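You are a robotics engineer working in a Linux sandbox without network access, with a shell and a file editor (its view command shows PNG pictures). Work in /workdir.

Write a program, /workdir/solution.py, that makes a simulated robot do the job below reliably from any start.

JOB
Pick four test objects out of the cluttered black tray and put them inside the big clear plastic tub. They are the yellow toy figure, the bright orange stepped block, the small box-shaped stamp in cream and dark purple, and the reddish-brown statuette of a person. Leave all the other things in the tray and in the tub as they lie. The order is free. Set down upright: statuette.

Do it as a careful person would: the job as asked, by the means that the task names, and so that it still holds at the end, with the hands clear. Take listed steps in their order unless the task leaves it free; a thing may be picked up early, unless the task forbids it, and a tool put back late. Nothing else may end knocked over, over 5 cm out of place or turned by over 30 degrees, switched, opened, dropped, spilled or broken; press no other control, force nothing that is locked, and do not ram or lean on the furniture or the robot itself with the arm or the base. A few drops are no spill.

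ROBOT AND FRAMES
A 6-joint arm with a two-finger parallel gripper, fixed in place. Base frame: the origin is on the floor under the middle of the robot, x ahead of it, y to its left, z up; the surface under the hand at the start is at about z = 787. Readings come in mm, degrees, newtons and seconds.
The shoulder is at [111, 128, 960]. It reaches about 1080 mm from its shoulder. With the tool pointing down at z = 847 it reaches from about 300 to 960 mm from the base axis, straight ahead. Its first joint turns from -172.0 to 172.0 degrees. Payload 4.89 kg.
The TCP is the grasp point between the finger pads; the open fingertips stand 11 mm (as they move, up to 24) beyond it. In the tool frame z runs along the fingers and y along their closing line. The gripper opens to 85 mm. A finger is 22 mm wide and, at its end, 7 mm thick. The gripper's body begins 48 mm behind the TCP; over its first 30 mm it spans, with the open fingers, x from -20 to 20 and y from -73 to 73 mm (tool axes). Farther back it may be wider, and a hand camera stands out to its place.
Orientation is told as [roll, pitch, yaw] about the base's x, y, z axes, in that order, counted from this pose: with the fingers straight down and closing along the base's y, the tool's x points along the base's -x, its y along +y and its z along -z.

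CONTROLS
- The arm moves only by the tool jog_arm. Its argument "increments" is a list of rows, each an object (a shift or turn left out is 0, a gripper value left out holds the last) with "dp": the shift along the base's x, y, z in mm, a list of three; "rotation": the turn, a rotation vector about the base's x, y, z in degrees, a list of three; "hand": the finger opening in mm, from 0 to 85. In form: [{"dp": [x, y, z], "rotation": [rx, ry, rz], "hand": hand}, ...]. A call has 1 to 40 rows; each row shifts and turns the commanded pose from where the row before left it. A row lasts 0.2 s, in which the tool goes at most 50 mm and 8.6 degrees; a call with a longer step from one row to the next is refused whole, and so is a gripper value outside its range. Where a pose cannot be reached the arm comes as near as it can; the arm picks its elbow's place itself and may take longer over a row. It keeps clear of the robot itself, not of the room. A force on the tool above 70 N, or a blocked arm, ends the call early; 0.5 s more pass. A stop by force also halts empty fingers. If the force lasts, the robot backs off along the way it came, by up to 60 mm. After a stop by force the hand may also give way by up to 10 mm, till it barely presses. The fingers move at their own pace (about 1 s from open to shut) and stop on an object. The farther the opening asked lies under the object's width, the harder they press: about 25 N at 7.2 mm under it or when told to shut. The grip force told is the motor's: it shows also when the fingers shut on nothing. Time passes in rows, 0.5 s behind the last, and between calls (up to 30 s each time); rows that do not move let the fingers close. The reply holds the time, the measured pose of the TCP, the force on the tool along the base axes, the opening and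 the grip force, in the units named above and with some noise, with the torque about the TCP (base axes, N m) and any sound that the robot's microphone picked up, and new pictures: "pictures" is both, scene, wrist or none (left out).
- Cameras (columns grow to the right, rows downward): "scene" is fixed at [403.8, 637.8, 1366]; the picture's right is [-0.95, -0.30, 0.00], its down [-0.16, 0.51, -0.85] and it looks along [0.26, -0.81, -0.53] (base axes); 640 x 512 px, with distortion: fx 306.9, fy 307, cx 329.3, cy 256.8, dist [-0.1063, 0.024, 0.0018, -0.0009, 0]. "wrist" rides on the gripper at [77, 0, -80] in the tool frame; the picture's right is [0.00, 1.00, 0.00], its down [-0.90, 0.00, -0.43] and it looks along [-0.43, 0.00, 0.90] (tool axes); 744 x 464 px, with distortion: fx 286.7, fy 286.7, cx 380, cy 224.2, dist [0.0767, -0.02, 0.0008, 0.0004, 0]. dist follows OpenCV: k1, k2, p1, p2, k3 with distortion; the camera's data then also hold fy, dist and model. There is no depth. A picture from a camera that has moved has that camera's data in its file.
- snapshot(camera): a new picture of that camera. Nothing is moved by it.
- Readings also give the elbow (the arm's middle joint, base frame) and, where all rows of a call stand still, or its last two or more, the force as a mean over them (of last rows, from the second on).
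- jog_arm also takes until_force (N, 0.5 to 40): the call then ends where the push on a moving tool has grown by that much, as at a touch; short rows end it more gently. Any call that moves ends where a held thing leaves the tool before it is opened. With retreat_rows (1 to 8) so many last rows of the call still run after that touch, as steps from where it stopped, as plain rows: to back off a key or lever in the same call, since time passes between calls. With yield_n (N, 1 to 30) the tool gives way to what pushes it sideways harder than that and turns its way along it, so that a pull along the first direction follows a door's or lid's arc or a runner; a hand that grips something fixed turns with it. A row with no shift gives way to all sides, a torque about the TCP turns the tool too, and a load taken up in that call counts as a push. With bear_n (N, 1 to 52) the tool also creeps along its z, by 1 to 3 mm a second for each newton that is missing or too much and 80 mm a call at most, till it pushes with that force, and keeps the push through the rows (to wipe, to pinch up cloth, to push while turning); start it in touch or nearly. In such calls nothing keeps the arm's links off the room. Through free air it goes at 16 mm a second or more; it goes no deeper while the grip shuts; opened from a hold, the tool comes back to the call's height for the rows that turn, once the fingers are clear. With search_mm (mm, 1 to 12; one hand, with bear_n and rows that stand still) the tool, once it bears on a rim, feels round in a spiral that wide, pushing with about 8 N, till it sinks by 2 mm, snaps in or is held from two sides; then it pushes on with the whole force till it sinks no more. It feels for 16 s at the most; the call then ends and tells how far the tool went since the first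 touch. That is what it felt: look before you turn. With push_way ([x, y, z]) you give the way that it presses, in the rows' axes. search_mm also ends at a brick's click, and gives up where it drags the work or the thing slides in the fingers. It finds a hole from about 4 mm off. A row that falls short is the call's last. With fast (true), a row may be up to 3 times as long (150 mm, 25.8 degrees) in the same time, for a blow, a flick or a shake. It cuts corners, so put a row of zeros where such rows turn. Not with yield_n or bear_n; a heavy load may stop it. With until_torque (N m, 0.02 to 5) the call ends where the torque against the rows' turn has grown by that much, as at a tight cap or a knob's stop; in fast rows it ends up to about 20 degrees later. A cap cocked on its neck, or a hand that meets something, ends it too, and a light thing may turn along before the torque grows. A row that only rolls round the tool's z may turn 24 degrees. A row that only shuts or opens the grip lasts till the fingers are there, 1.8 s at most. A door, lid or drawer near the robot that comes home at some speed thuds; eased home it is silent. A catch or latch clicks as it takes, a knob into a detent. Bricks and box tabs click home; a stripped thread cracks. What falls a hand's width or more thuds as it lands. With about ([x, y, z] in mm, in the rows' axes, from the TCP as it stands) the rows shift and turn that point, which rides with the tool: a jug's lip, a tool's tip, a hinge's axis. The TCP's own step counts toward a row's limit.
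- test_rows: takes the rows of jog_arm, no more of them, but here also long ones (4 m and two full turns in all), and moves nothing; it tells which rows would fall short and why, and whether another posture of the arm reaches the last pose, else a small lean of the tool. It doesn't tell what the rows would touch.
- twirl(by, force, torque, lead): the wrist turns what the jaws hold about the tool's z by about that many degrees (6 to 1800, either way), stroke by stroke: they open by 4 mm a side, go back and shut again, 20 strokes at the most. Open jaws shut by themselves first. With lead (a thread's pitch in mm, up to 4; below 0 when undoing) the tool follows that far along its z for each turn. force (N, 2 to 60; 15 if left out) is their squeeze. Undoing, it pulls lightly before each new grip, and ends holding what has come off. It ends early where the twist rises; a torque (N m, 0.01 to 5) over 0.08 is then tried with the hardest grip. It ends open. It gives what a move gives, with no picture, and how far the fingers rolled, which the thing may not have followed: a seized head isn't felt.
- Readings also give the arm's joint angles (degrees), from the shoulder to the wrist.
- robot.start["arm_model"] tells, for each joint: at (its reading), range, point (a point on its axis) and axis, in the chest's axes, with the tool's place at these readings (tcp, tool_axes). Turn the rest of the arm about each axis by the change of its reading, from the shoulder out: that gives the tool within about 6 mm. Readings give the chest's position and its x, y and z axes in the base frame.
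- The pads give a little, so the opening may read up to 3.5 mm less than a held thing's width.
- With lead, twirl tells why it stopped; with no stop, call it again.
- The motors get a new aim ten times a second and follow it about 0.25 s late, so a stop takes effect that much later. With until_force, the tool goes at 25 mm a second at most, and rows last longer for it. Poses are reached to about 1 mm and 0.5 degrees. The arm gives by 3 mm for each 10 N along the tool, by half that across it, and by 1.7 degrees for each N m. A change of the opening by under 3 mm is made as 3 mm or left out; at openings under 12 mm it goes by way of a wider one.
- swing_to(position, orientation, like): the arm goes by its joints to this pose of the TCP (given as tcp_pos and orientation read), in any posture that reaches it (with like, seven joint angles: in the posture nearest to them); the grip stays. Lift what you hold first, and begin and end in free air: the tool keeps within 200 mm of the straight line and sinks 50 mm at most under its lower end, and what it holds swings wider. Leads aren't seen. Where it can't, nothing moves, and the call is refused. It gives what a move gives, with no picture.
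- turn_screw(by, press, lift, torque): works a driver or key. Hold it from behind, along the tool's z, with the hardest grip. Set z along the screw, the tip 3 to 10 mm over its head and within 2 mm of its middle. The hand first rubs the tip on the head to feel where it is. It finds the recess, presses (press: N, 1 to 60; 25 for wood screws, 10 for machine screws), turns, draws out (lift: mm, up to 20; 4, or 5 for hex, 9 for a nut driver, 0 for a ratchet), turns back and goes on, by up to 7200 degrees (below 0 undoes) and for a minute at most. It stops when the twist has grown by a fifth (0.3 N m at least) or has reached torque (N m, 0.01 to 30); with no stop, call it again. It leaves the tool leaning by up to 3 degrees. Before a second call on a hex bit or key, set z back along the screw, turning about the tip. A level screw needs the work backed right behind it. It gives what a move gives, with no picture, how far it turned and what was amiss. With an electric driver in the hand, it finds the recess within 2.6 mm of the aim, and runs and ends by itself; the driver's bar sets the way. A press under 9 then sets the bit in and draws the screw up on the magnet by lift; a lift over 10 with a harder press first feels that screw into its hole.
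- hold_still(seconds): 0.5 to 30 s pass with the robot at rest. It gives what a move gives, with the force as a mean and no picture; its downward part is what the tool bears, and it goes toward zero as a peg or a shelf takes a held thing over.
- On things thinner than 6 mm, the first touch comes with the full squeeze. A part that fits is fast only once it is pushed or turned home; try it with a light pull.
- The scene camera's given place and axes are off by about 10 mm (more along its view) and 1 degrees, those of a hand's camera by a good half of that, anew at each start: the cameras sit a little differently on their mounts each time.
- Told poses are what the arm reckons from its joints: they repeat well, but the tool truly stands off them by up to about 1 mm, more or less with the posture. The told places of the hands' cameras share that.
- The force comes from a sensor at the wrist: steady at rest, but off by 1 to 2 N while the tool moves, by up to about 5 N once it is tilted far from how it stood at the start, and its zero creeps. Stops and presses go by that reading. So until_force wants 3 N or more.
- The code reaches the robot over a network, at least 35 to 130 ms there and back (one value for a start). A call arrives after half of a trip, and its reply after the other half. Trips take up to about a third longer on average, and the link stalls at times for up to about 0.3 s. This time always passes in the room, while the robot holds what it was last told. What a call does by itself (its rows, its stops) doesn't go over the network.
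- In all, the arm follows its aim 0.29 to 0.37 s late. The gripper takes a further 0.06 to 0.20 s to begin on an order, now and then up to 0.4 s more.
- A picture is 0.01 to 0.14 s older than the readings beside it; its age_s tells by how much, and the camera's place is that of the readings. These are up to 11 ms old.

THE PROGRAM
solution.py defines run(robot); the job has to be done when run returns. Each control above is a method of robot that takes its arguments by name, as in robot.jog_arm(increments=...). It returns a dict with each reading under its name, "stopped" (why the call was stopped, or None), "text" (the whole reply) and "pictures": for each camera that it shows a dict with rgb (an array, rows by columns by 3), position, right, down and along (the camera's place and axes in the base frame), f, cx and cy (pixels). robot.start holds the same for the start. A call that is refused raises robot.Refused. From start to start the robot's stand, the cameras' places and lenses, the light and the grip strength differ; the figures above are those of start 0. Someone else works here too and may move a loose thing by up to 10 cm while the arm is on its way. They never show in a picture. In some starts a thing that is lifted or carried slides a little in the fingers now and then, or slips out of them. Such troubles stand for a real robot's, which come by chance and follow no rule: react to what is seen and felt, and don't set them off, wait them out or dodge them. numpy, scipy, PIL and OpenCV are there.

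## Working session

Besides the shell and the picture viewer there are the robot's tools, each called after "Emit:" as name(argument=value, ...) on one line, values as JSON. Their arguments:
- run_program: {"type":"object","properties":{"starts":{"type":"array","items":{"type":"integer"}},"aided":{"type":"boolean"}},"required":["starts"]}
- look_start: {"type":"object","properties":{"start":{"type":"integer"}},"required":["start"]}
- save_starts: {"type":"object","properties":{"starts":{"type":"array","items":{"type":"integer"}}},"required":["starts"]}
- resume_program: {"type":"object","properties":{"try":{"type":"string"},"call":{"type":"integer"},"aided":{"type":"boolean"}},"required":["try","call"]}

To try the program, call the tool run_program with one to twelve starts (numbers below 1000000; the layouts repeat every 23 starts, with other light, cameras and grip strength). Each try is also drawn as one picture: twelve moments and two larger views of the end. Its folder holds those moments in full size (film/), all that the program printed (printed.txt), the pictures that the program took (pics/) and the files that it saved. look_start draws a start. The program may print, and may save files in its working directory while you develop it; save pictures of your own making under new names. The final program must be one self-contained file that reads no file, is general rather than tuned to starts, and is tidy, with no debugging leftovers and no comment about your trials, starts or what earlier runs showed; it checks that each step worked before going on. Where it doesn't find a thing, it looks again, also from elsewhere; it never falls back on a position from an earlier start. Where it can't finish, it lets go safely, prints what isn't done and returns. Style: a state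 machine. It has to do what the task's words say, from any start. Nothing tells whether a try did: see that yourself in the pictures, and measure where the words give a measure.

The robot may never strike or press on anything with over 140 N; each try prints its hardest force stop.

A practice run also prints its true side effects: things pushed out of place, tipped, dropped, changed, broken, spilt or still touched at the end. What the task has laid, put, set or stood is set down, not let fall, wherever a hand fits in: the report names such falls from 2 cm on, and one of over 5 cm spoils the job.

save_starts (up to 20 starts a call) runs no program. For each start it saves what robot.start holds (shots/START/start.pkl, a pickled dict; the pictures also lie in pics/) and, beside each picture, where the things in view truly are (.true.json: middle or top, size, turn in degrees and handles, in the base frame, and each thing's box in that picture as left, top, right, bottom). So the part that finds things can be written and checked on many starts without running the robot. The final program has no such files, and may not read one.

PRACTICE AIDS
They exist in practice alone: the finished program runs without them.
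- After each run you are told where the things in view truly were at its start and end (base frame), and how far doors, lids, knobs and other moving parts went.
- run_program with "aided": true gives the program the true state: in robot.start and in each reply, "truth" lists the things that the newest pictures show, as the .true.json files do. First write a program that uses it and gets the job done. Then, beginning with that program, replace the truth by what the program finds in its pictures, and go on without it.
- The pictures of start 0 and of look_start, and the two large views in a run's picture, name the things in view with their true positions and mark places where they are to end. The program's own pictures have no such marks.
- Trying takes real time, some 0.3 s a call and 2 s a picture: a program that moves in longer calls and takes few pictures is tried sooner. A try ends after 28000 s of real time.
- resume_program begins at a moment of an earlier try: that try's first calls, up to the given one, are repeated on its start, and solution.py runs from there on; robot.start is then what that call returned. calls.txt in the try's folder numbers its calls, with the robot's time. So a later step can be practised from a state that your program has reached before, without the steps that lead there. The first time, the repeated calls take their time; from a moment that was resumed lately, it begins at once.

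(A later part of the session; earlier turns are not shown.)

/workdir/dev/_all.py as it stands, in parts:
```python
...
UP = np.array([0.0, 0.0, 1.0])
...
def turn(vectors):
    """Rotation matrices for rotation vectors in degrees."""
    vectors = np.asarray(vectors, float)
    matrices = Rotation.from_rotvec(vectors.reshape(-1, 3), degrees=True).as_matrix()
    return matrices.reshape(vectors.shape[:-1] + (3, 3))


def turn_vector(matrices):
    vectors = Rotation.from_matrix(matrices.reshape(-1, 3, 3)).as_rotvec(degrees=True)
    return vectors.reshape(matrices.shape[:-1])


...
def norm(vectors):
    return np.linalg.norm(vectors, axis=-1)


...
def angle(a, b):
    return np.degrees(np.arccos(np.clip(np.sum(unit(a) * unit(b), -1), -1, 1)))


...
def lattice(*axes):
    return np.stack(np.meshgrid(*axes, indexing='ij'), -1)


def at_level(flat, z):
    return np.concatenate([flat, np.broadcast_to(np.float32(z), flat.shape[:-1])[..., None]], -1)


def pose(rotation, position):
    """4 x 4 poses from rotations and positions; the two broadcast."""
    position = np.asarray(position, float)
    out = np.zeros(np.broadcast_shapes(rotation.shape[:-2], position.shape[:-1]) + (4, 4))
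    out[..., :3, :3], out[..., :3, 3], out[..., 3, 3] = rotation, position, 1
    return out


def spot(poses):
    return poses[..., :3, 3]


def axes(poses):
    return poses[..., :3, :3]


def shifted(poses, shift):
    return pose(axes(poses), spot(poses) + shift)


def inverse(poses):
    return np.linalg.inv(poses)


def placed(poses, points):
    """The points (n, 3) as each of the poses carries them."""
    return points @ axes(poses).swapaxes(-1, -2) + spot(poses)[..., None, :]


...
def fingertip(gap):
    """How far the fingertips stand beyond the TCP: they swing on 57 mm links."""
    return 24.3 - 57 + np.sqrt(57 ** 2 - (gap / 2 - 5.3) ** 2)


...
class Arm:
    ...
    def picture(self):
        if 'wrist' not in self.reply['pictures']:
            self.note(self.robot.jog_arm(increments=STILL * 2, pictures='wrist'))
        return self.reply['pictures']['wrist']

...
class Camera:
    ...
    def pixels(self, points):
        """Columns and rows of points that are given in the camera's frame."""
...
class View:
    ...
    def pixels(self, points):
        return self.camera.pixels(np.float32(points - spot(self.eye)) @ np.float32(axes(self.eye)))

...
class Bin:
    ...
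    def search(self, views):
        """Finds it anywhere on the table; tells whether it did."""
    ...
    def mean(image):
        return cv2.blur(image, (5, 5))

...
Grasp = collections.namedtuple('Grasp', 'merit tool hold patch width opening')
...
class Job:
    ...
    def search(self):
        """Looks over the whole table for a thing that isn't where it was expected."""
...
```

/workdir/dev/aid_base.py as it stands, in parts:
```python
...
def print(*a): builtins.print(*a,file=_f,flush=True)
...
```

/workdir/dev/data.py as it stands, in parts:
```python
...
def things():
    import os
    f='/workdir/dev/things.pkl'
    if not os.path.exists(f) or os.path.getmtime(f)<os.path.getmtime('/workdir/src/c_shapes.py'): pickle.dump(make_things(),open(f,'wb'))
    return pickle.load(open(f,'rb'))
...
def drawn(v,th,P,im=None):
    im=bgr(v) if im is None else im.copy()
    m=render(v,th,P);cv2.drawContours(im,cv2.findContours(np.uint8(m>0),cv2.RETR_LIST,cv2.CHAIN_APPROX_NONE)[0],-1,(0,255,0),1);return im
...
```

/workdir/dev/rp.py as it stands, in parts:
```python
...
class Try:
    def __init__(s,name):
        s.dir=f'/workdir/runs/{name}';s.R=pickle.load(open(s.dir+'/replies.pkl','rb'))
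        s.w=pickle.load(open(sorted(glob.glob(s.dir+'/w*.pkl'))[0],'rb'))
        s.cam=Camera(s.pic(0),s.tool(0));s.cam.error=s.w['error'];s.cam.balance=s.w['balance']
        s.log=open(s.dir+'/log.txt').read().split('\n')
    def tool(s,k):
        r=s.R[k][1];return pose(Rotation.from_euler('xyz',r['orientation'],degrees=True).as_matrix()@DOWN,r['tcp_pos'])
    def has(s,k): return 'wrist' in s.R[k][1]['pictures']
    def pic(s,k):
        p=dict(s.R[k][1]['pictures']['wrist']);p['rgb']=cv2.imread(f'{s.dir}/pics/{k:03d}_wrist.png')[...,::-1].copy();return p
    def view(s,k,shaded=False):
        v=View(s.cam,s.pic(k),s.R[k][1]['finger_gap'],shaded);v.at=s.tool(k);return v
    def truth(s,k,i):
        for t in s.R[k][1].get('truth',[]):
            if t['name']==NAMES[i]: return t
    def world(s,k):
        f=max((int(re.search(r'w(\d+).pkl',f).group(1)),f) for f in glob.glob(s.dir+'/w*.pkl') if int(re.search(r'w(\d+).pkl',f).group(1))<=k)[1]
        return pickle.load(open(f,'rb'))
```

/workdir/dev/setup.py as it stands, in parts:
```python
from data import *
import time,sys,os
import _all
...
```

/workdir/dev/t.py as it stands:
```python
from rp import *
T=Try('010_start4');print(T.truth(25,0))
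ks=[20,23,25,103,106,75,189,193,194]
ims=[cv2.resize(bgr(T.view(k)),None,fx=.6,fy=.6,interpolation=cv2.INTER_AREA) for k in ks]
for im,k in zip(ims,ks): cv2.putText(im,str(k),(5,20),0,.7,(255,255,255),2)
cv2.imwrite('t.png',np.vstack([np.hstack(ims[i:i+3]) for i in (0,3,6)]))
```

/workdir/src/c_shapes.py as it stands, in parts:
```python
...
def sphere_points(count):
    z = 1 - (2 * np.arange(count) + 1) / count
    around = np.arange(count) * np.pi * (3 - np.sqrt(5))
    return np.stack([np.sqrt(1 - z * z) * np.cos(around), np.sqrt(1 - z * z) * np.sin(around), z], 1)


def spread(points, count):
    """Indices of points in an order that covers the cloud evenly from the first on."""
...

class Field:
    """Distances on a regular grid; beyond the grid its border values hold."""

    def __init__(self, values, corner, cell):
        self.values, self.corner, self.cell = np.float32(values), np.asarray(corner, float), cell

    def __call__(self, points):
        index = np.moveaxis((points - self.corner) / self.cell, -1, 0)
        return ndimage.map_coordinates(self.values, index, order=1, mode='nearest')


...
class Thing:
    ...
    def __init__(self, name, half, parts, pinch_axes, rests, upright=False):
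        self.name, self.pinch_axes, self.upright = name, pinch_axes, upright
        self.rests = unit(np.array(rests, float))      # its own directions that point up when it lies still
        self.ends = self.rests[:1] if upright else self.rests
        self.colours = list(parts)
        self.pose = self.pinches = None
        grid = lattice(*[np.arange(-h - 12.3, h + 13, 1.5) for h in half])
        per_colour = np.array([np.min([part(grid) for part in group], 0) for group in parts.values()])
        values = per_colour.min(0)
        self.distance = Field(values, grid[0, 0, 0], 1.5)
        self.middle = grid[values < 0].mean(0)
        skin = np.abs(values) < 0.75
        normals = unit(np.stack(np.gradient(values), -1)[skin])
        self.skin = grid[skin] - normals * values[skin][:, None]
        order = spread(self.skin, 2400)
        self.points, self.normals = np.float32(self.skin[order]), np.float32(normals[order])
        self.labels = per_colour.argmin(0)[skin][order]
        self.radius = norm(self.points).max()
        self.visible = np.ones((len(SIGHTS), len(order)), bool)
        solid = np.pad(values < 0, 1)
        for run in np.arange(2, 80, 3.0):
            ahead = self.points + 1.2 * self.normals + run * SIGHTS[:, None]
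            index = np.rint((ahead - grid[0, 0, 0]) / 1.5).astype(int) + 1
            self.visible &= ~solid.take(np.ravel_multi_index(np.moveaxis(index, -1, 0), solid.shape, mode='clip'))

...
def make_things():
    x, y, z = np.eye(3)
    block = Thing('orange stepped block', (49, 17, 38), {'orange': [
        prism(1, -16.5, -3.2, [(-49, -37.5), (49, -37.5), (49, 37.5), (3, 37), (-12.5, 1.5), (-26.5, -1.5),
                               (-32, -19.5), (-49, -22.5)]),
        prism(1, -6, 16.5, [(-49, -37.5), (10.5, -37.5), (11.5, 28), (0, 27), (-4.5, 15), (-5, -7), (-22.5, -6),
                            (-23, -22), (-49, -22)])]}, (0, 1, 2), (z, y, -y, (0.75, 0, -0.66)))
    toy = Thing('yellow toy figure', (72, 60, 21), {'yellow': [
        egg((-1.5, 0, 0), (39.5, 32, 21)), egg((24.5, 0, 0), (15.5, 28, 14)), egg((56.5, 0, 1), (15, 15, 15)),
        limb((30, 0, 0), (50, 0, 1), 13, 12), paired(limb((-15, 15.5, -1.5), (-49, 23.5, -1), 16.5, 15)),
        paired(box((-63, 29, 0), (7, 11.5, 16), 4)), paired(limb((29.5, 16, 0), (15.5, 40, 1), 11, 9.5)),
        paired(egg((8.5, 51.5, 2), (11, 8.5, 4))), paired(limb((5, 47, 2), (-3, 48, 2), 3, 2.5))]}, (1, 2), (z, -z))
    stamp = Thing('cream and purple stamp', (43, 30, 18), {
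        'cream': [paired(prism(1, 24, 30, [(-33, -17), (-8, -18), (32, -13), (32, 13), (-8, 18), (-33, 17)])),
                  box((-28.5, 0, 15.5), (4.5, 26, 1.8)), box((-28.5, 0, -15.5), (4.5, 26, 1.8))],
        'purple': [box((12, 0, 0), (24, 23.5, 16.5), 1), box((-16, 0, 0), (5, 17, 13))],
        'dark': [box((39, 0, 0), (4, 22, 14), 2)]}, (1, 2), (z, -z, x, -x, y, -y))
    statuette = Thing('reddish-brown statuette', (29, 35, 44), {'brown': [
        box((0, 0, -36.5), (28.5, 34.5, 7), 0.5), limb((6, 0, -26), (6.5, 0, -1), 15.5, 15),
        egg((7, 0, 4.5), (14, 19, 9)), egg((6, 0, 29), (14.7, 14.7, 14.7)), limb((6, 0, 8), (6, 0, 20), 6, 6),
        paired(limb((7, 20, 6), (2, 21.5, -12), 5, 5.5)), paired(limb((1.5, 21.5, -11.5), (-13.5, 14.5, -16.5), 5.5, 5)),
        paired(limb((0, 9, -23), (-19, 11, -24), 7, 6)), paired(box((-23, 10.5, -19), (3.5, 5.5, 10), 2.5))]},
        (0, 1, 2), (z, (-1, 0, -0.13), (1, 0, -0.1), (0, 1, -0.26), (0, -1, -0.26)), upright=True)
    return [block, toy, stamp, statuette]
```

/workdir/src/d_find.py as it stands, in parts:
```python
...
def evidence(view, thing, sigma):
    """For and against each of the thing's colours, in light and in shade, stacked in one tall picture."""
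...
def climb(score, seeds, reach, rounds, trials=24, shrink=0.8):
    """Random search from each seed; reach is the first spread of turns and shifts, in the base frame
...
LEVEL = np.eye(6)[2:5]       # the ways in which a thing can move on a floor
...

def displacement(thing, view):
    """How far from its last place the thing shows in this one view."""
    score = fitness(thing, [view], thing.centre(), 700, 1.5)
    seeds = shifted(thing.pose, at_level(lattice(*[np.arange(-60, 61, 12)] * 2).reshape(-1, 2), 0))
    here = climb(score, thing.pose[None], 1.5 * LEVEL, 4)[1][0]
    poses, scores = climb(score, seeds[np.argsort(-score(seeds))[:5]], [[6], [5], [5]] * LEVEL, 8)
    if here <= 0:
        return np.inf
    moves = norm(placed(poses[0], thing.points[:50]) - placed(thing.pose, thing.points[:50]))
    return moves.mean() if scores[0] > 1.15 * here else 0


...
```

View /workdir/dev/t.png

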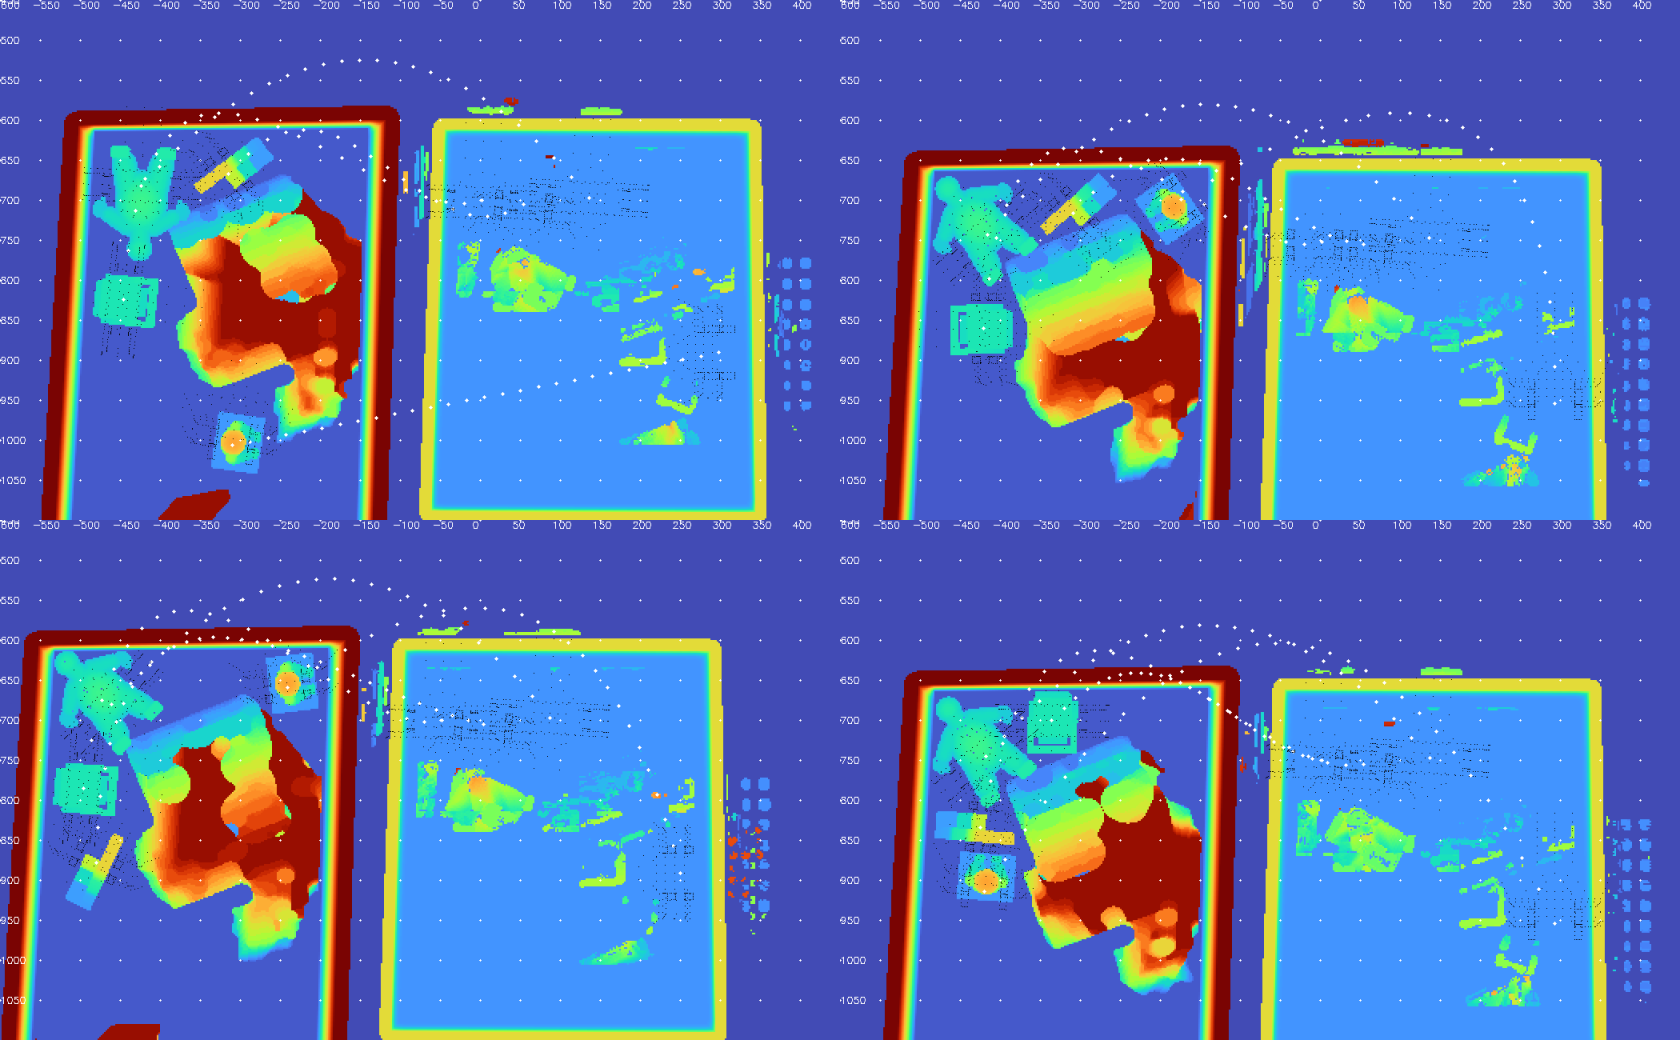

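```bash
cd /workdir && ls runs/010_start4/pics | grep png | tr '\n' ' '; echo; ls runs/010_start1/pics | grep png | tr '\n' ' '; du -sh runs/010_start4; ls runs/010_start4; df -h /workdir | tail -1; ls -la --time-style=full-iso runs/010_start4/log.txt runs/010_start1/log.txt runs/009_start2/log.txt runs/010_start4/w17.pkl runs/009_start2/w17.pkl
```

```text
000_scene.png 000_wrist.png 001_wrist.png 003_wrist.png 004_wrist.png 006_wrist.png 007_wrist.png 009_wrist.png 010_wrist.png 012_wrist.png 013_wrist.png 015_wrist.png 016_wrist.png 017_wrist.png 019_wrist.png 020_wrist.png 022_wrist.png 023_wrist.png 025_wrist.png 028_wrist.png 029_wrist.png 033_wrist.png 036_wrist.png 041_wrist.png 045_wrist.png 050_wrist.png 054_wrist.png 059_wrist.png 064_wrist.png 065_wrist.png 067_wrist.png 068_wrist.png 069_wrist.png 071_wrist.png 072_wrist.png 073_wrist.png 077_wrist.png 078_wrist.png 081_wrist.png 084_wrist.png 086_wrist.png 087_wrist.png 088_wrist.png 091_wrist.png 092_wrist.png 095_wrist.png 101_wrist.png 102_wrist.png 104_wrist.png 105_wrist.png 106_wrist.png 107_wrist.png 109_wrist.png 110_wrist.png 113_wrist.png 114_wrist.png 117_wrist.png 118_wrist.png 121_wrist.png 123_wrist.png 124_wrist.png 125_wrist.png 128_wrist.png 129_wrist.png 132_wrist.png 137_wrist.png 142_wrist.png 143_wrist.png 144_wrist.png 145_wrist.png 148_wrist.png 149_wrist.png 152_wrist.png 155_wrist.png 156_wrist.png 157_wrist.png 158_wrist.png 160_wrist.png 161_wrist.png 162_wrist.png 163_wrist.png 167_wrist.png 168_wrist.png 172_wrist.png 173_wrist.png 174_wrist.png 175_wrist.png 178_wrist.png 179_wrist.png 184_wrist.png 185_wrist.png 186_wrist.png 187_wrist.png 190_wrist.png 191_wrist.png 195_wrist.png 196_wrist.png 197_wrist.png 198_wrist.png 202_wrist.png 203_wrist.png 207_wrist.png 208_wrist.png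 209_wrist.png 210_wrist.png 213_wrist.png 214_wrist.png 218_wrist.png 219_wrist.png 220_wrist.png 221_wrist.png 224_wrist.png 225_wrist.png 228_wrist.png 229_wrist.png 230_wrist.png 234_wrist.png 237_wrist.png 241_wrist.png 246_wrist.png 250_wrist.png 256_wrist.png 257_wrist.png 258_wrist.png 259_wrist.png 260_wrist.png 262_wrist.png 263_wrist.png 264_wrist.png 266_wrist.png 267_wrist.png 270_wrist.png 271_wrist.png 278_wrist.png 279_wrist.png 281_wrist.png 282_wrist.png 283_wrist.png 284_wrist.png 285_wrist.png 286_wrist.png 288_wrist.png 289_wrist.png 292_wrist.png 295_wrist.png 303_wrist.png 304_wrist.png 305_wrist.png 306_wrist.png 307_wrist.png 308_wrist.png 309_wrist.png 310_wrist.png 311_wrist.png 312_wrist.png 314_wrist.png 
000_scene.png 000_wrist.png 001_wrist.png 003_wrist.png 004_wrist.png 006_wrist.png 007_wrist.png 009_wrist.png 010_wrist.png 012_wrist.png 013_wrist.png 015_wrist.png 016_wrist.png 017_wrist.png 019_wrist.png 020_wrist.png 022_wrist.png 023_wrist.png 025_wrist.png 028_wrist.png 029_wrist.png 033_wrist.png 036_wrist.png 042_wrist.png 046_wrist.png 048_wrist.png 049_wrist.png 050_wrist.png 052_wrist.png 053_wrist.png 054_wrist.png 056_wrist.png 059_wrist.png 060_wrist.png 063_wrist.png 064_wrist.png 073_wrist.png 075_wrist.png 076_wrist.png 077_wrist.png 078_wrist.png 080_wrist.png 081_wrist.png 082_wrist.png 085_wrist.png 086_wrist.png 089_wrist.png 090_wrist.png 099_wrist.png 100_wrist.png 102_wrist.png 103_wrist.png 104_wrist.png 105_wrist.png 107_wrist.png 108_wrist.png 111_wrist.png 112_wrist.png 115_wrist.png 117_wrist.png 123_wrist.png 128_wrist.png 130_wrist.png 131_wrist.png 132_wrist.png 133_wrist.png 135_wrist.png 136_wrist.png 137_wrist.png 138_wrist.png 139_wrist.png 140_wrist.png 112M	runs/010_start4
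calls.txt
film
film.png
log.txt
pics
printed.txt
replies.pkl
solution.py
w100.pkl
w118.pkl
w134.pkl
w145.pkl
w155.pkl
w165.pkl
w17.pkl
w176.pkl
w186.pkl
w226.pkl
w247.pkl
w57.pkl
w69.pkl
w87.pkl
/dev/vda        252G  2.7G   79G   4% /
-rw-r--r-- 1 agent agent   14017 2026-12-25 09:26:11.438212021 +0000 runs/009_start2/log.txt
-rw-r--r-- 1 agent agent 1761500 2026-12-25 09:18:18.563541846 +0000 runs/009_start2/w17.pkl
-rw-r--r-- 1 agent agent   14051 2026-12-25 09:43:23.898165655 +0000 runs/010_start1/log.txt
-rw-r--r-- 1 agent agent   31192 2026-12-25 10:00:30.722119541 +0000 runs/010_start4/log.txt
-rw-r--r-- 1 agent agent 1761500 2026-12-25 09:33:51.354191367 +0000 runs/010_start4/w17.pkl
```

```bash
cd /workdir/dev && python - <<'EOF'
s=open('rp.py').read()
s=s.replace("        s.cam=Camera","        s.files=dict(zip([k for k in range(len(s.R)) if s.has(k)],sorted(glob.glob(s.dir+'/pics/*_wrist.png'))))\n        assert len(s.files)==sum(s.has(k) for k in range(len(s.R)))==len(glob.glob(s.dir+'/pics/*_wrist.png'))\n        s.cam=Camera")
s=s.replace("f'{s.dir}/pics/{k:03d}_wrist.png'","s.files[k]")
open('rp.py','w').write(s)
EOF
python t.py
```

```text
{'name': 'printed step block', 'centre': [679.0, -232.0, 983.0], 'size': [33.0, 98.0, 75.0], 'yaw': 99.0, 'tilt': 6, 'foot_top_z': [940.0, 1026.0]}
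```

View /workdir/dev/t.png

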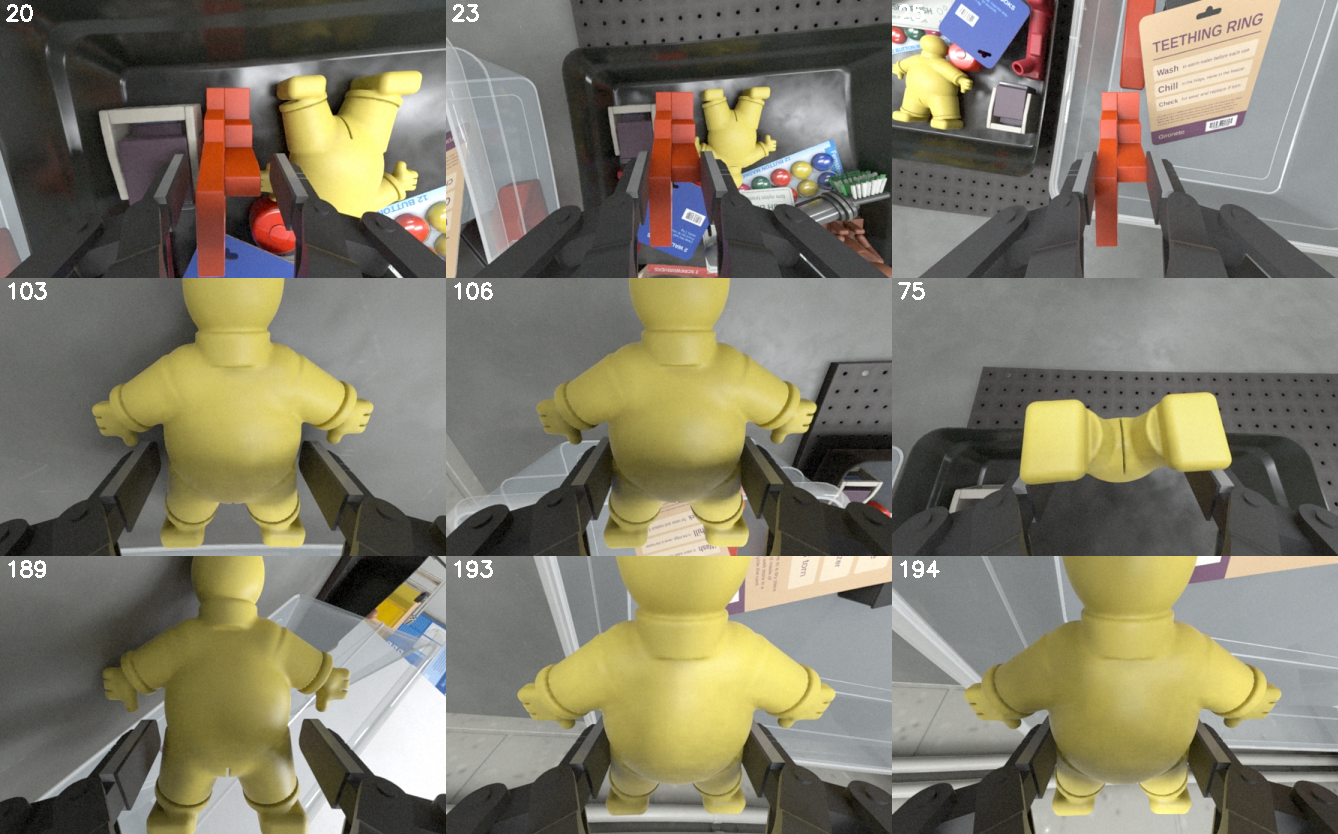

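```bash
cd /workdir && python - <<'EOF'
p='src/c_shapes.py';s=open(p).read()
s=s.replace("""        self.radius = norm(self.points).max()
""","""        self.radius = norm(self.points).max()
        self.scales, self.scale_labels = scales(self.points, self.labels)
""")
s=s.replace("""class Field:""","""def scales(points, labels):
    \"\"\"Small overlapping convex pieces of a skin, each of one colour: their corners and their colours.\"\"\"
    corners, colours = [], []
    for label in np.unique(labels):
        own = points[labels == label]
        gaps = norm(own[:, None] - own[spread(own, len(own) // 40 + 2)])
        for piece in (gaps < gaps.min(1, keepdims=True) + 5).T:
            corners.append(own[piece][np.argmax(own[piece] @ sphere_points(40).T, 0)])
            colours.append(int(label))
    return np.array(corners), colours


class Field:""")
open(p,'w').write(s)
p='src/d_find.py';s=open(p).read()
a=s.index('def displacement');b=s.index('ROOM = ')
s=s[:a]+'''def overlap(thing, view):
    """A score for poses of a thing that is close to the camera: the evidence within its outline, as a share
    of all that speaks for it in the picture."""
    height, width = view.camera.shape
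    sheets = evidence(view, thing, 1.5).reshape(-1, 2, height + 2, width).mean(1, np.float32)[:, 1:-1:3, ::3]
    sheets /= max(sheets.max(0).clip(0).sum(), 1e5)

    def score(poses):
        seen = placed(np.float32(inverse(view.eye) @ poses), thing.scales.reshape(-1, 3))
        corners = np.int32(np.stack(view.camera.pixels(seen), -1) * (8 / 3)).reshape(len(poses), len(thing.scales), -1, 2)
        depths, scores = norm(seen).reshape(corners.shape[:3]).mean(2), []
        for outlines, order in zip(corners, np.argsort(-depths)):
            canvas = np.zeros(sheets.shape[1:], np.uint8)
            for k in order:
                cv2.fillConvexPoly(canvas, cv2.convexHull(outlines[k]), thing.scale_labels[k] + 1, cv2.LINE_4, 3)
            scores.append(sum(np.sum(sheet, where=canvas == k) for k, sheet in enumerate(sheets, 1)))
        return np.array(scores)
    return score


def travelled(thing, start, poses):
    """How far the thing's points go on average from one pose to the others."""
    return norm(placed(poses, thing.points[:30]) - placed(start, thing.points[:30])).mean(-1)


def displacement(thing, view):
    """How far from its last place the thing shows in this one view."""
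    score = overlap(thing, view)
    seeds = shifted(thing.pose, at_level(lattice(*[np.arange(-48, 49, 12)] * 2).reshape(-1, 2), 0))
    here = climb(score, thing.pose[None], 1.5 * LEVEL, 4, 12)[1][0]
    poses, scores = climb(score, seeds[np.argsort(-score(seeds))[:3]], [[6], [5], [5]] * LEVEL, 7, 12)
    if here <= 0:
        return np.inf
    return travelled(thing, thing.pose, poses[0]) if scores[0] > 1.15 * here else 0


def in_hand(thing, view, tool, grasp):
    """The tool's pose in the thing's frame, as the thing now sits between the pads."""
    expected, fits = tool @ inverse(grasp.hold), overlap(thing, view)
    pivot, (across, closing, ahead) = placed(expected, grasp.patch[None])[0], axes(tool).T
    swings = turn(np.outer(np.arange(-96, 97, 12), closing))
    seeds = pose(swings @ axes(expected), pivot + swings @ (spot(expected) - pivot))
    seeds = shifted(seeds[:, None], -np.outer(np.arange(-7, 36, 7), UP)).reshape(-1, 4, 4)
    scale = max(fits(seeds).max(), 0.02)

    def score(poses):
        return fits(poses) / scale - 0.002 * travelled(thing, expected, poses)

    play = 1 + abs(view.gap - grasp.width) / 4
    ways = [np.r_[5 * closing, 0, 0, 0], np.r_[0, 0, 0, 3 * across], np.r_[0, 0, 0, 4 * ahead],
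            np.r_[0, 0, 0, 0.5 * play * closing], np.r_[0.7 * play * across, 0, 0, 0], np.r_[0.7 * play * ahead, 0, 0, 0]]
    poses, _ = climb(score, seeds[np.argsort(-score(seeds))[:4]], ways, 4, 18)
    poses, scores = climb(score, poses[:1], 0.7 * np.array(ways), 12, 24, 0.88)
    return inverse(poses[0]) @ tool if scores[0] > score(expected[None])[0] + 0.02 else grasp.hold


'''+s[b:]
open(p,'w').write(s)
EOF
cd dev && cat > th1.py <<'EOF'
from rp import *
import time
TH=things();N={'ped block':0,'oy figure':1,'ple stamp':2,'statuette':3}
def nums(s): return np.array([float(x) for x in re.findall(r'-?\d+\.?\d*(?:e[-+]?\d+)?',s)])
ims=[]
for name in sys.argv[1:]:
    T=Try(name);L=T.log
    for i,l in enumerate(L):
        m=re.match(r'(\w+) +(.{9}) call (\d+)',l)
        if not m: continue
        st,k,c=m.group(1),N.get(m.group(2)),int(m.group(3))
        if st=='plan':
            pc=c;P=T.world(c)['poses'][k];th=TH[k];th.pose=P
            mm=re.search(r'hold (\[.*?\]) w (\d+)',next(x for x in L[i:] if ' hold ' in x));w=float(mm.group(2))
        if st=='grip':
            for j in (c-1,c):
                if T.has(j) and '-d' in os.environ.get('O',''): t0=time.time();print(name,j,'disp',round(displacement(th,T.view(j,True)),1),round(time.time()-t0,1))
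        if st=='lift':
            hold=inverse(P)@T.tool(c);patch=placed(hold,np.array([[0,0,fingertip(w)-12]]))[0]
            g=Grasp(0,T.tool(c),hold,patch,w,0)
        if st=='aim' and T.has(c) and not T.R[c][1]['stopped']:
            v=T.view(c,True);t0=time.time();h=in_hand(th,v,v.at,g);dt=time.time()-t0
            Q=v.at@inverse(h);E=v.at@inverse(hold);t=T.truth(c,k)
            if t: print(name[4:],c,th.name[-5:],f'{dt:.1f}s gap {v.gap}','moved',(spot(Q)-spot(E)).round(1),round(norm(turn_vector(axes(Q)@axes(E).T))),'err',(spot(Q)-t['centre']).round(1),'tilt',round(angle(Q[:3,2],UP)),t['tilt'],f'{overlap(th,v)(np.array([E,Q]))}')
            g=g._replace(hold=h)
            im=cv2.resize(drawn(v,th,Q)[:,122:622],None,fx=.5,fy=.5,interpolation=cv2.INTER_AREA);cv2.putText(im,f'{name[9:]}:{c}',(3,15),0,.5,(255,255,255),1);ims.append(im)
ims+=[ims[0]*0]*(-len(ims)%6)
cv2.imwrite('t.png',np.vstack([np.hstack(ims[i:i+6]) for i in range(0,len(ims),6)]))
EOF
sed -i 's/^import time/import time,os/' th1.py; python th1.py 010_start4 010_start1 010_start5
```

```text
start4 23 block 0.3s gap 32.8 moved [  0.6  -0.8 -18. ] 4 err [-1.6 -0.9  2.2] tilt 4 0 [0.62 0.95]
start4 25 block 0.3s gap 32.8 moved [  1.4   0.1 -19.7] 3 err [ 0.4 -0.1 -0.1] tilt 3 6 [0.48 0.71]
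start4 75 igure 0.4s gap 75.7 moved [-34.1   0.4 -28.5] 60 err [0.1 2.  4.2] tilt 87 90 [-0.13  0.97]
start4 93 igure 0.4s gap 31.6 moved [0. 0. 0.] 0 err [-0.1 -0.6  0.6] tilt 180 0 [0.92 0.92]
start4 106 igure 0.4s gap 73.3 moved [0. 0. 0.] 0 err [ 1.9 -0.7 -0.4] tilt 180 0 [0.91 0.91]
start4 192 igure 0.4s gap 74.0 moved [-7.1 -6.   6.6] 25 err [ 5.   0.9 -1.4] tilt 54 54 [0.75 0.89]
start4 193 igure 0.4s gap 74.0 moved [-0.1  3.8 13.4] 26 err [ 0.1 -1.2 -0.7] tilt 3 4 [0.76 0.94]
start4 194 igure 0.4s gap 74.0 moved [-0.9  8.3 11.1] 26 err [ 0.3 -1.8 -0.1] tilt 24 25 [0.77 0.93]
start4 232 stamp 0.5s gap 60.0 moved [-0.4 -0.5  0.5] 3 err [1.3 0.5 1.1] tilt 3 92 [0.79 0.85]
start4 233 stamp 0.5s gap 60.0 moved [ 0.5 -0.7 -1.8] 0 err [ 1.2 -0.5  0.6] tilt 5 85 [0.48 0.54]
start4 253 uette 0.4s gap 30.4 moved [ 0.4 -1.5  0.3] 2 err [-0.1 -1.2 -0.7] tilt 2 2 [0.96 0.99]
start4 255 uette 0.4s gap 30.4 moved [ 0.5 -1.9 -0.8] 3 err [ 0.6 -1.4 -0.4] tilt 2 2 [0.95 0.99]
start1 23 block 0.4s gap 32.8 moved [  1.1   0.4 -23.6] 8 err [-4.1  0.8  1.1] tilt 8 3 [0.58 0.95]
start1 25 block 0.4s gap 32.8 moved [ -2.    0.9 -26. ] 7 err [-0.7 -0.4 -1.7] tilt 4 6 [0.42 0.77]
start1 47 igure 0.4s gap 69.9 moved [-8.6  0.3 -6.4] 1 err [-2.1 -0.3 -0. ] tilt 179 3 [0.7  0.96]
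start1 48 igure 0.3s gap 68.4 moved [ 7.8  6.9 -9.4] 2 err [-0.9 -0.2 -0.6] tilt 178 1 [0.59 0.97]
start1 69 stamp 0.5s gap 60.0 moved [-0.5  0.1  0.5] 3 err [-0.3 -0.8  1. ] tilt 3 92 [0.8  0.85]
start1 70 stamp 0.4s gap 60.0 moved [-0.5  0.1  0.5] 3 err [-1.2 -0.6  0. ] tilt 1 90 [0.64 0.67]
start1 91 uette 0.3s gap 28.7 moved [-3.3  0.9 -2.7] 1 err [ 5.7  0.6 -2.1] tilt 11 1 [0.88 0.98]
start1 93 uette 0.3s gap 28.4 moved [-2.5  1.3 -3.4] 1 err [ 6.8 -0.6  0.4] tilt 2 15 [0.87 0.96]
start5 23 block 0.5s gap 32.7 moved [-0.2  0.9  0.3] 4 err [-0.4  0.4  1.1] tilt 4 0 [0.93 0.97]
start5 24 block 0.5s gap 32.7 moved [-0.5 -0.1 -0.6] 4 err [-0.4 -0.5 -0.1] tilt 2 2 [0.96 0.98]
start5 45 igure 0.4s gap 72.9 moved [0. 0. 0.] 0 err [-0.6 -0.1 -0.2] tilt 180 0 [0.95 0.95]
start5 47 igure 0.4s gap 72.9 moved [0.5 0.5 0.5] 2 err [-0.5  1.5  0.5] tilt 178 0 [0.95 0.97]
start5 69 stamp 0.5s gap 60.0 moved [0. 0. 0.] 0 err [ 2.5 -0.3  0. ] tilt 180 92 [0.82 0.82]
start5 70 stamp 0.5s gap 60.0 moved [ 1.3 -0.4 -0.1] 1 err [-0.6 -0.1 -0.3] tilt 179 90 [0.62 0.67]
start5 96 uette 0.4s gap 30.0 moved [ 0.8 -0.8  2. ] 2 err [1.3 0.  1. ] tilt 2 2 [0.95 1.  ]
start5 97 uette 0.4s gap 30.0 moved [-0.1  0.5  1.1] 2 err [ 0.6 -0.6  1. ] tilt 2 2 [0.93 0.96]
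```

View /workdir/dev/t.png

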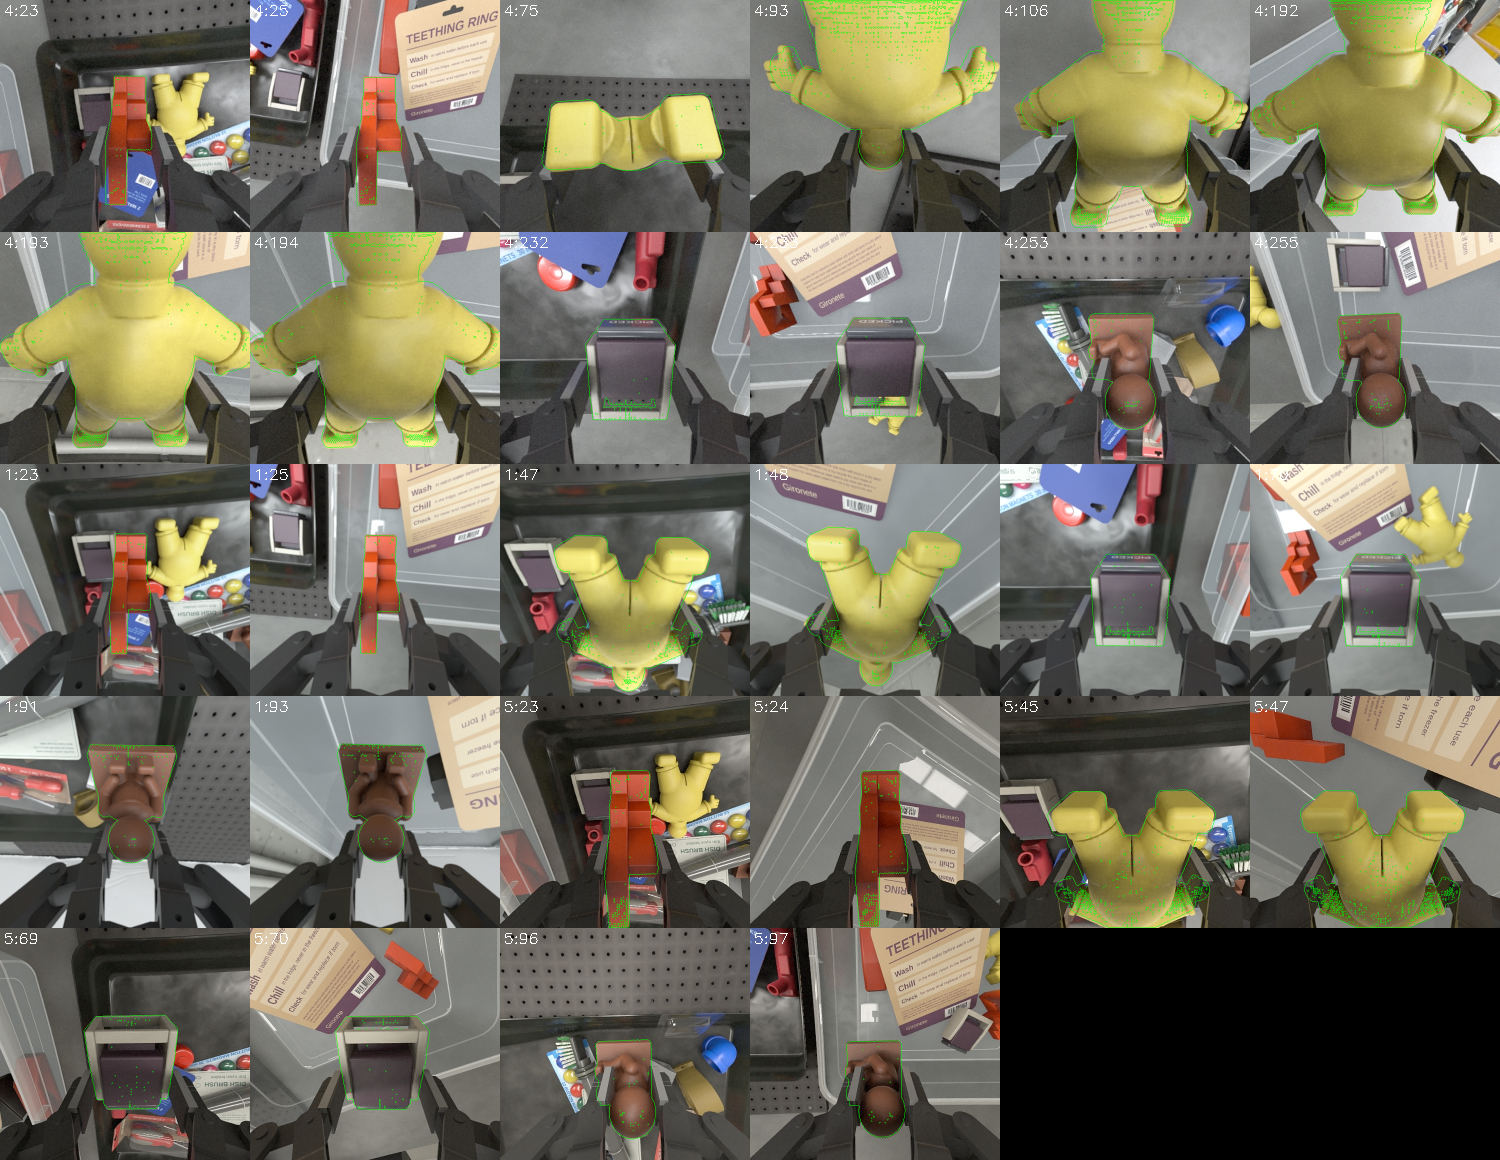

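```bash
cd /workdir && grep -A12 '^inspect   statuette' runs/010_start1/log.txt | cut -c1-200; grep -h 'statuette' runs/010_start*/log.txt | grep -E 'fit|located|rough' | cut -c1-150
```

```text
inspect   statuette call 81 t 361.7 cpu 134 mem 411 [ 674. -445.  967.    0.    0.   80.] gap 84.7
       fit statuette score 0.67 purity 0.89 [881.7 244.3 848.9  -0.8   0.7   0.1] True
       fit statuette score 0.68 purity 0.88 [ 887.6  244.8  847.3  -15.1   -1.9 -178.8] True
       fit statuette score 0.66 purity 0.88 [881.9 244.  849.   -0.6   0.9   0.5] True
     located True statuette [ 887.6  244.8  847.3  -15.1   -1.9 -178.8] true ([883.0, 244.0, 846.0], -90.0, 0)
plan      statuette call 85 t 381.2 cpu 138 mem 411 [ 872.  218.  972.    0.   -0. -160.] gap 84.7
     grasp 31 [897. 245. 874.  -1. -20.   1.] hold [  -4.4   -0.    28.3 -173.9   -0.    46.6] w 29 o 49 berth 18 [ 799. -481.  862.   -9.  -29.  -18.] room [9.] [25.]
approach  statuette call 85 t 381.2 cpu 141 mem 411 [ 872.  218.  972.    0.   -0. -160.] gap 84.7
     displacement 0.0 purity 0.92 ([883.0, 244.0, 846.0], -90.0, 0)
     displacement 0.0 purity 0.88 ([883.0, 244.0, 846.0], -90.0, 0)
grip      statuette call 88 t 398.5 cpu 141 mem 411 [897. 246. 875.  -1. -20.   1.] gap 49.9
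lift      statuette call 89 t 400.6 cpu 141 mem 411 [897. 246. 876.  -0. -20.   1.] gap 29.9
aim       statuette call 91 t 404.1 cpu 141 mem 411 [898. 246. 984.  -1. -20.   1.] gap 28.7
     rough statuette [933.4 296.3 848.9  -0.3   2.   -0.9] ([933.0, 294.0, 846.0], -90.0, 0)
       fit statuette score 0.66 purity 0.89 [934.5 295.2 847.5  -1.    0.5   0.1] True
       fit statuette score 0.69 purity 0.89 [934.1 295.3 848.5  -1.    0.4   0.4] True
       fit statuette score 0.65 purity 0.89 [934.5 295.3 847.9  -1.2   0.5  -0.2] True
     located True statuette [934.3 295.2 846.5   0.    0.    0.7] true ([933.0, 294.0, 846.0], -90.0, 0)
       fit statuette score 0.61 purity 0.82 [ 929.8 -420.8  834.1   -0.2   -1.    -0.4] True
       fit statuette score 0.60 purity 0.82 [ 929.8 -420.8  834.    -0.1   -1.    -0.4] True
     located True statuette [ 930.3 -420.8  833.5    0.    -0.     0.9] true ([929.0, -421.0, 834.0], -90.0, 0)
       fit statuette score 0.38 purity 0.75 [ 936.3 -421.5  834.5   12.6   -0.1  178.7] True
       fit statuette score 0.39 purity 0.73 [ 930.6 -421.2  836.6   -0.    -1.5   -0.6] True
     located True statuette [ 930.5 -420.7  833.5    0.    -0.    -1.2] true ([929.0, -421.0, 834.0], -90.0, 0)
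     rough statuette [881.2 244.8 848.4  -0.1  -0.1   0.7] ([883.0, 244.0, 846.0], -90.0, 0)
       fit statuette score 0.67 purity 0.89 [881.7 244.3 848.9  -0.8   0.7   0.1] True
       fit statuette score 0.68 purity 0.88 [ 887.6  244.8  847.3  -15.1   -1.9 -178.8] True
       fit statuette score 0.66 purity 0.88 [881.9 244.  849.   -0.6   0.9   0.5] True
     located True statuette [ 887.6  244.8  847.3  -15.1   -1.9 -178.8] true ([883.0, 244.0, 846.0], -90.0, 0)
       fit statuette score 0.60 purity 0.81 [ 792.4 -476.4  835.1    0.1   -0.5   -5.1] True
       fit statuette score 0.55 purity 0.81 [ 798.6 -476.6  834.7   15.4   -0.1  174.2] True
     located True statuette [ 792.4 -476.3  833.5    0.     0.    -5.1] true ([794.0, -476.0, 834.0], -95.0, 0)
       fit statuette score 0.57 purity 0.78 [ 792.2 -476.7  835.4    0.8   -1.8   -5.9] True
       fit statuette score 0.58 purity 0.78 [ 792.2 -476.5  835.4    0.7   -1.9   -6.1] True
     located True statuette [ 792.4 -476.1  833.5    0.     0.    -5.4] true ([794.0, -476.0, 834.0], -95.0, 0)
     rough statuette [932.3 294.7 849.4  -1.2   1.   -1.6] ([933.0, 294.0, 846.0], -90.0, 0)
       fit statuette score 0.65 purity 0.87 [932.9 294.  850.   -0.7   0.6   0.1] True
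       fit statuette score 0.71 purity 0.89 [933.3 294.7 847.2  -1.1   0.8  -0.1] True
       fit statuette score 0.65 purity 0.88 [933.  294.2 849.3  -0.9   0.5  -0.5] True
     located True statuette [933.  294.1 846.5   0.    0.   -0.3] true ([933.0, 294.0, 846.0], -90.0, 0)
       fit statuette score 0.60 purity 0.80 [ 844.1 -441.3  836.     0.2    0.3  -39.5] True
       fit statuette score 0.60 purity 0.80 [ 844.2 -441.3  836.     0.2    0.5  -39.9] True
     located True statuette [ 844.7 -441.4  833.5    0.    -0.   -37.9] true ([844.0, -441.0, 834.0], -130.0, 0)
       fit statuette score 0.44 purity 0.80 [ 846.6 -444.2  836.2    6.3   -3.1  139.6] True
       fit statuette score 0.48 purity 0.80 [ 844.2 -441.6  836.1    0.1    0.   -39.8] True
     located True statuette [ 844.8 -441.6  833.5    0.    -0.   -39.4] true ([844.0, -441.0, 834.0], -130.0, 0)
     rough statuette [882.8 243.6 850.9  -0.6   0.1   0.4] ([883.0, 244.0, 846.0], -90.0, 0)
       fit statuette score 0.64 purity 0.86 [883.6 243.7 850.3  -0.7   0.4   0. ] True
       fit statuette score 0.61 purity 0.85 [ 889.3  243.6  850.2  -14.7   -0.1 -179. ] True
       fit statuette score 0.63 purity 0.86 [883.4 243.9 850.   -0.4   0.7   0.6] True
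     located True statuette [883.4 243.9 846.5   0.    0.    0.1] true ([883.0, 244.0, 846.0], -90.0, 0)
       fit statuette score 0.30 purity 0.46 [ 681.  -487.9  836.6    0.    -0.     5.1] True
       fit statuette score 0.31 purity 0.45 [ 681.  -488.   837.5    0.1    0.1    4.6] True
     located True statuette [ 681.3 -488.9  833.5    0.    -0.     6.4] true ([680.0, -488.0, 834.0], -87.0, 0)
       fit statuette score 0.42 purity 0.70 [ 682.4 -488.8  837.9    0.9    1.3    1.8] True
       fit statuette score 0.44 purity 0.70 [ 682.2 -489.   837.     1.6    1.2    2.6] True
     located True statuette [ 680.8 -488.4  833.5    0.    -0.     2.7] true ([680.0, -488.0, 834.0], -87.0, 0)
     rough statuette [883.5 294.5 849.2  -0.   -0.1   0.9] ([883.0, 294.0, 846.0], -90.0, 0)
       fit statuette score 0.63 purity 0.86 [883.6 294.3 849.2   0.   -0.1   0. ] True
       fit statuette score 0.68 purity 0.86 [884.1 295.  847.7  -1.3   0.6  -0.7] True
       fit statuette score 0.63 purity 0.86 [884.  294.8 848.6  -1.    0.9   0.1] True
     located True statuette [883.9 294.4 846.5   0.    0.   -0.2] true ([883.0, 294.0, 846.0], -90.0, 0)
       fit statuette score 0.26 purity 0.40 [ 654.9 -186.8  836.    -0.1   -0.6  -89.4] True
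       fit statuette score 0.26 purity 0.40 [ 655.  -186.8  836.4   -2.3   -0.5  -87. ] True
     located True statuette [ 654.8 -186.8  833.5    0.    -0.   -89. ] true ([654.0, -187.0, 834.0], -179.0, 0)
       fit statuette score 0.55 purity 0.82 [ 655.1 -186.8  835.7   -0.9    0.8  -88.6] True
       fit statuette score 0.55 purity 0.82 [ 655.1 -186.8  835.6   -0.9    0.7  -88.7] True
     located True statuette [ 654.  -186.7  833.5   -0.    -0.   -88.7] true ([654.0, -187.0, 834.0], -179.0, 0)
     rough statuette [933.  295.1 852.6   0.   -0.1   1.3] ([933.0, 294.0, 846.0], -90.0, 0)
       fit statuette score 0.66 purity 0.87 [934.8 294.9 850.9  -0.6   2.2  -0.1] True
       fit statuette score 0.71 purity 0.88 [934.6 295.1 850.4  -0.6   2.2  -0.3] True
       fit statuette score 0.64 purity 0.88 [934.5 294.8 850.4  -0.5   2.2   0.4] True
     located True statuette [933.9 295.1 846.5   0.    0.    0.1] true ([933.0, 294.0, 846.0], -90.0, 0)
       fit statuette score 0.60 purity 0.82 [ 854.2 -425.2  837.3   -0.5   -0.1    2.6] True
       fit statuette score 0.60 purity 0.83 [ 854.1 -425.4  837.    -0.4   -0.2    3.1] True
     located True statuette [ 854.8 -425.4  833.5    0.    -0.     4. ] true ([854.0, -425.0, 834.0], -88.0, 0)
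       fit statuette score 0.57 purity 0.81 [ 854.2 -425.3  838.    -0.1   -1.2    1.8] True
       fit statuette score 0.58 purity 0.81 [ 854.2 -425.3  837.7   -0.2   -1.     1.9] True
     located True statuette [ 855.1 -425.1  833.5    0.    -0.     3.7] true ([854.0, -425.0, 834.0], -88.0, 0)
```

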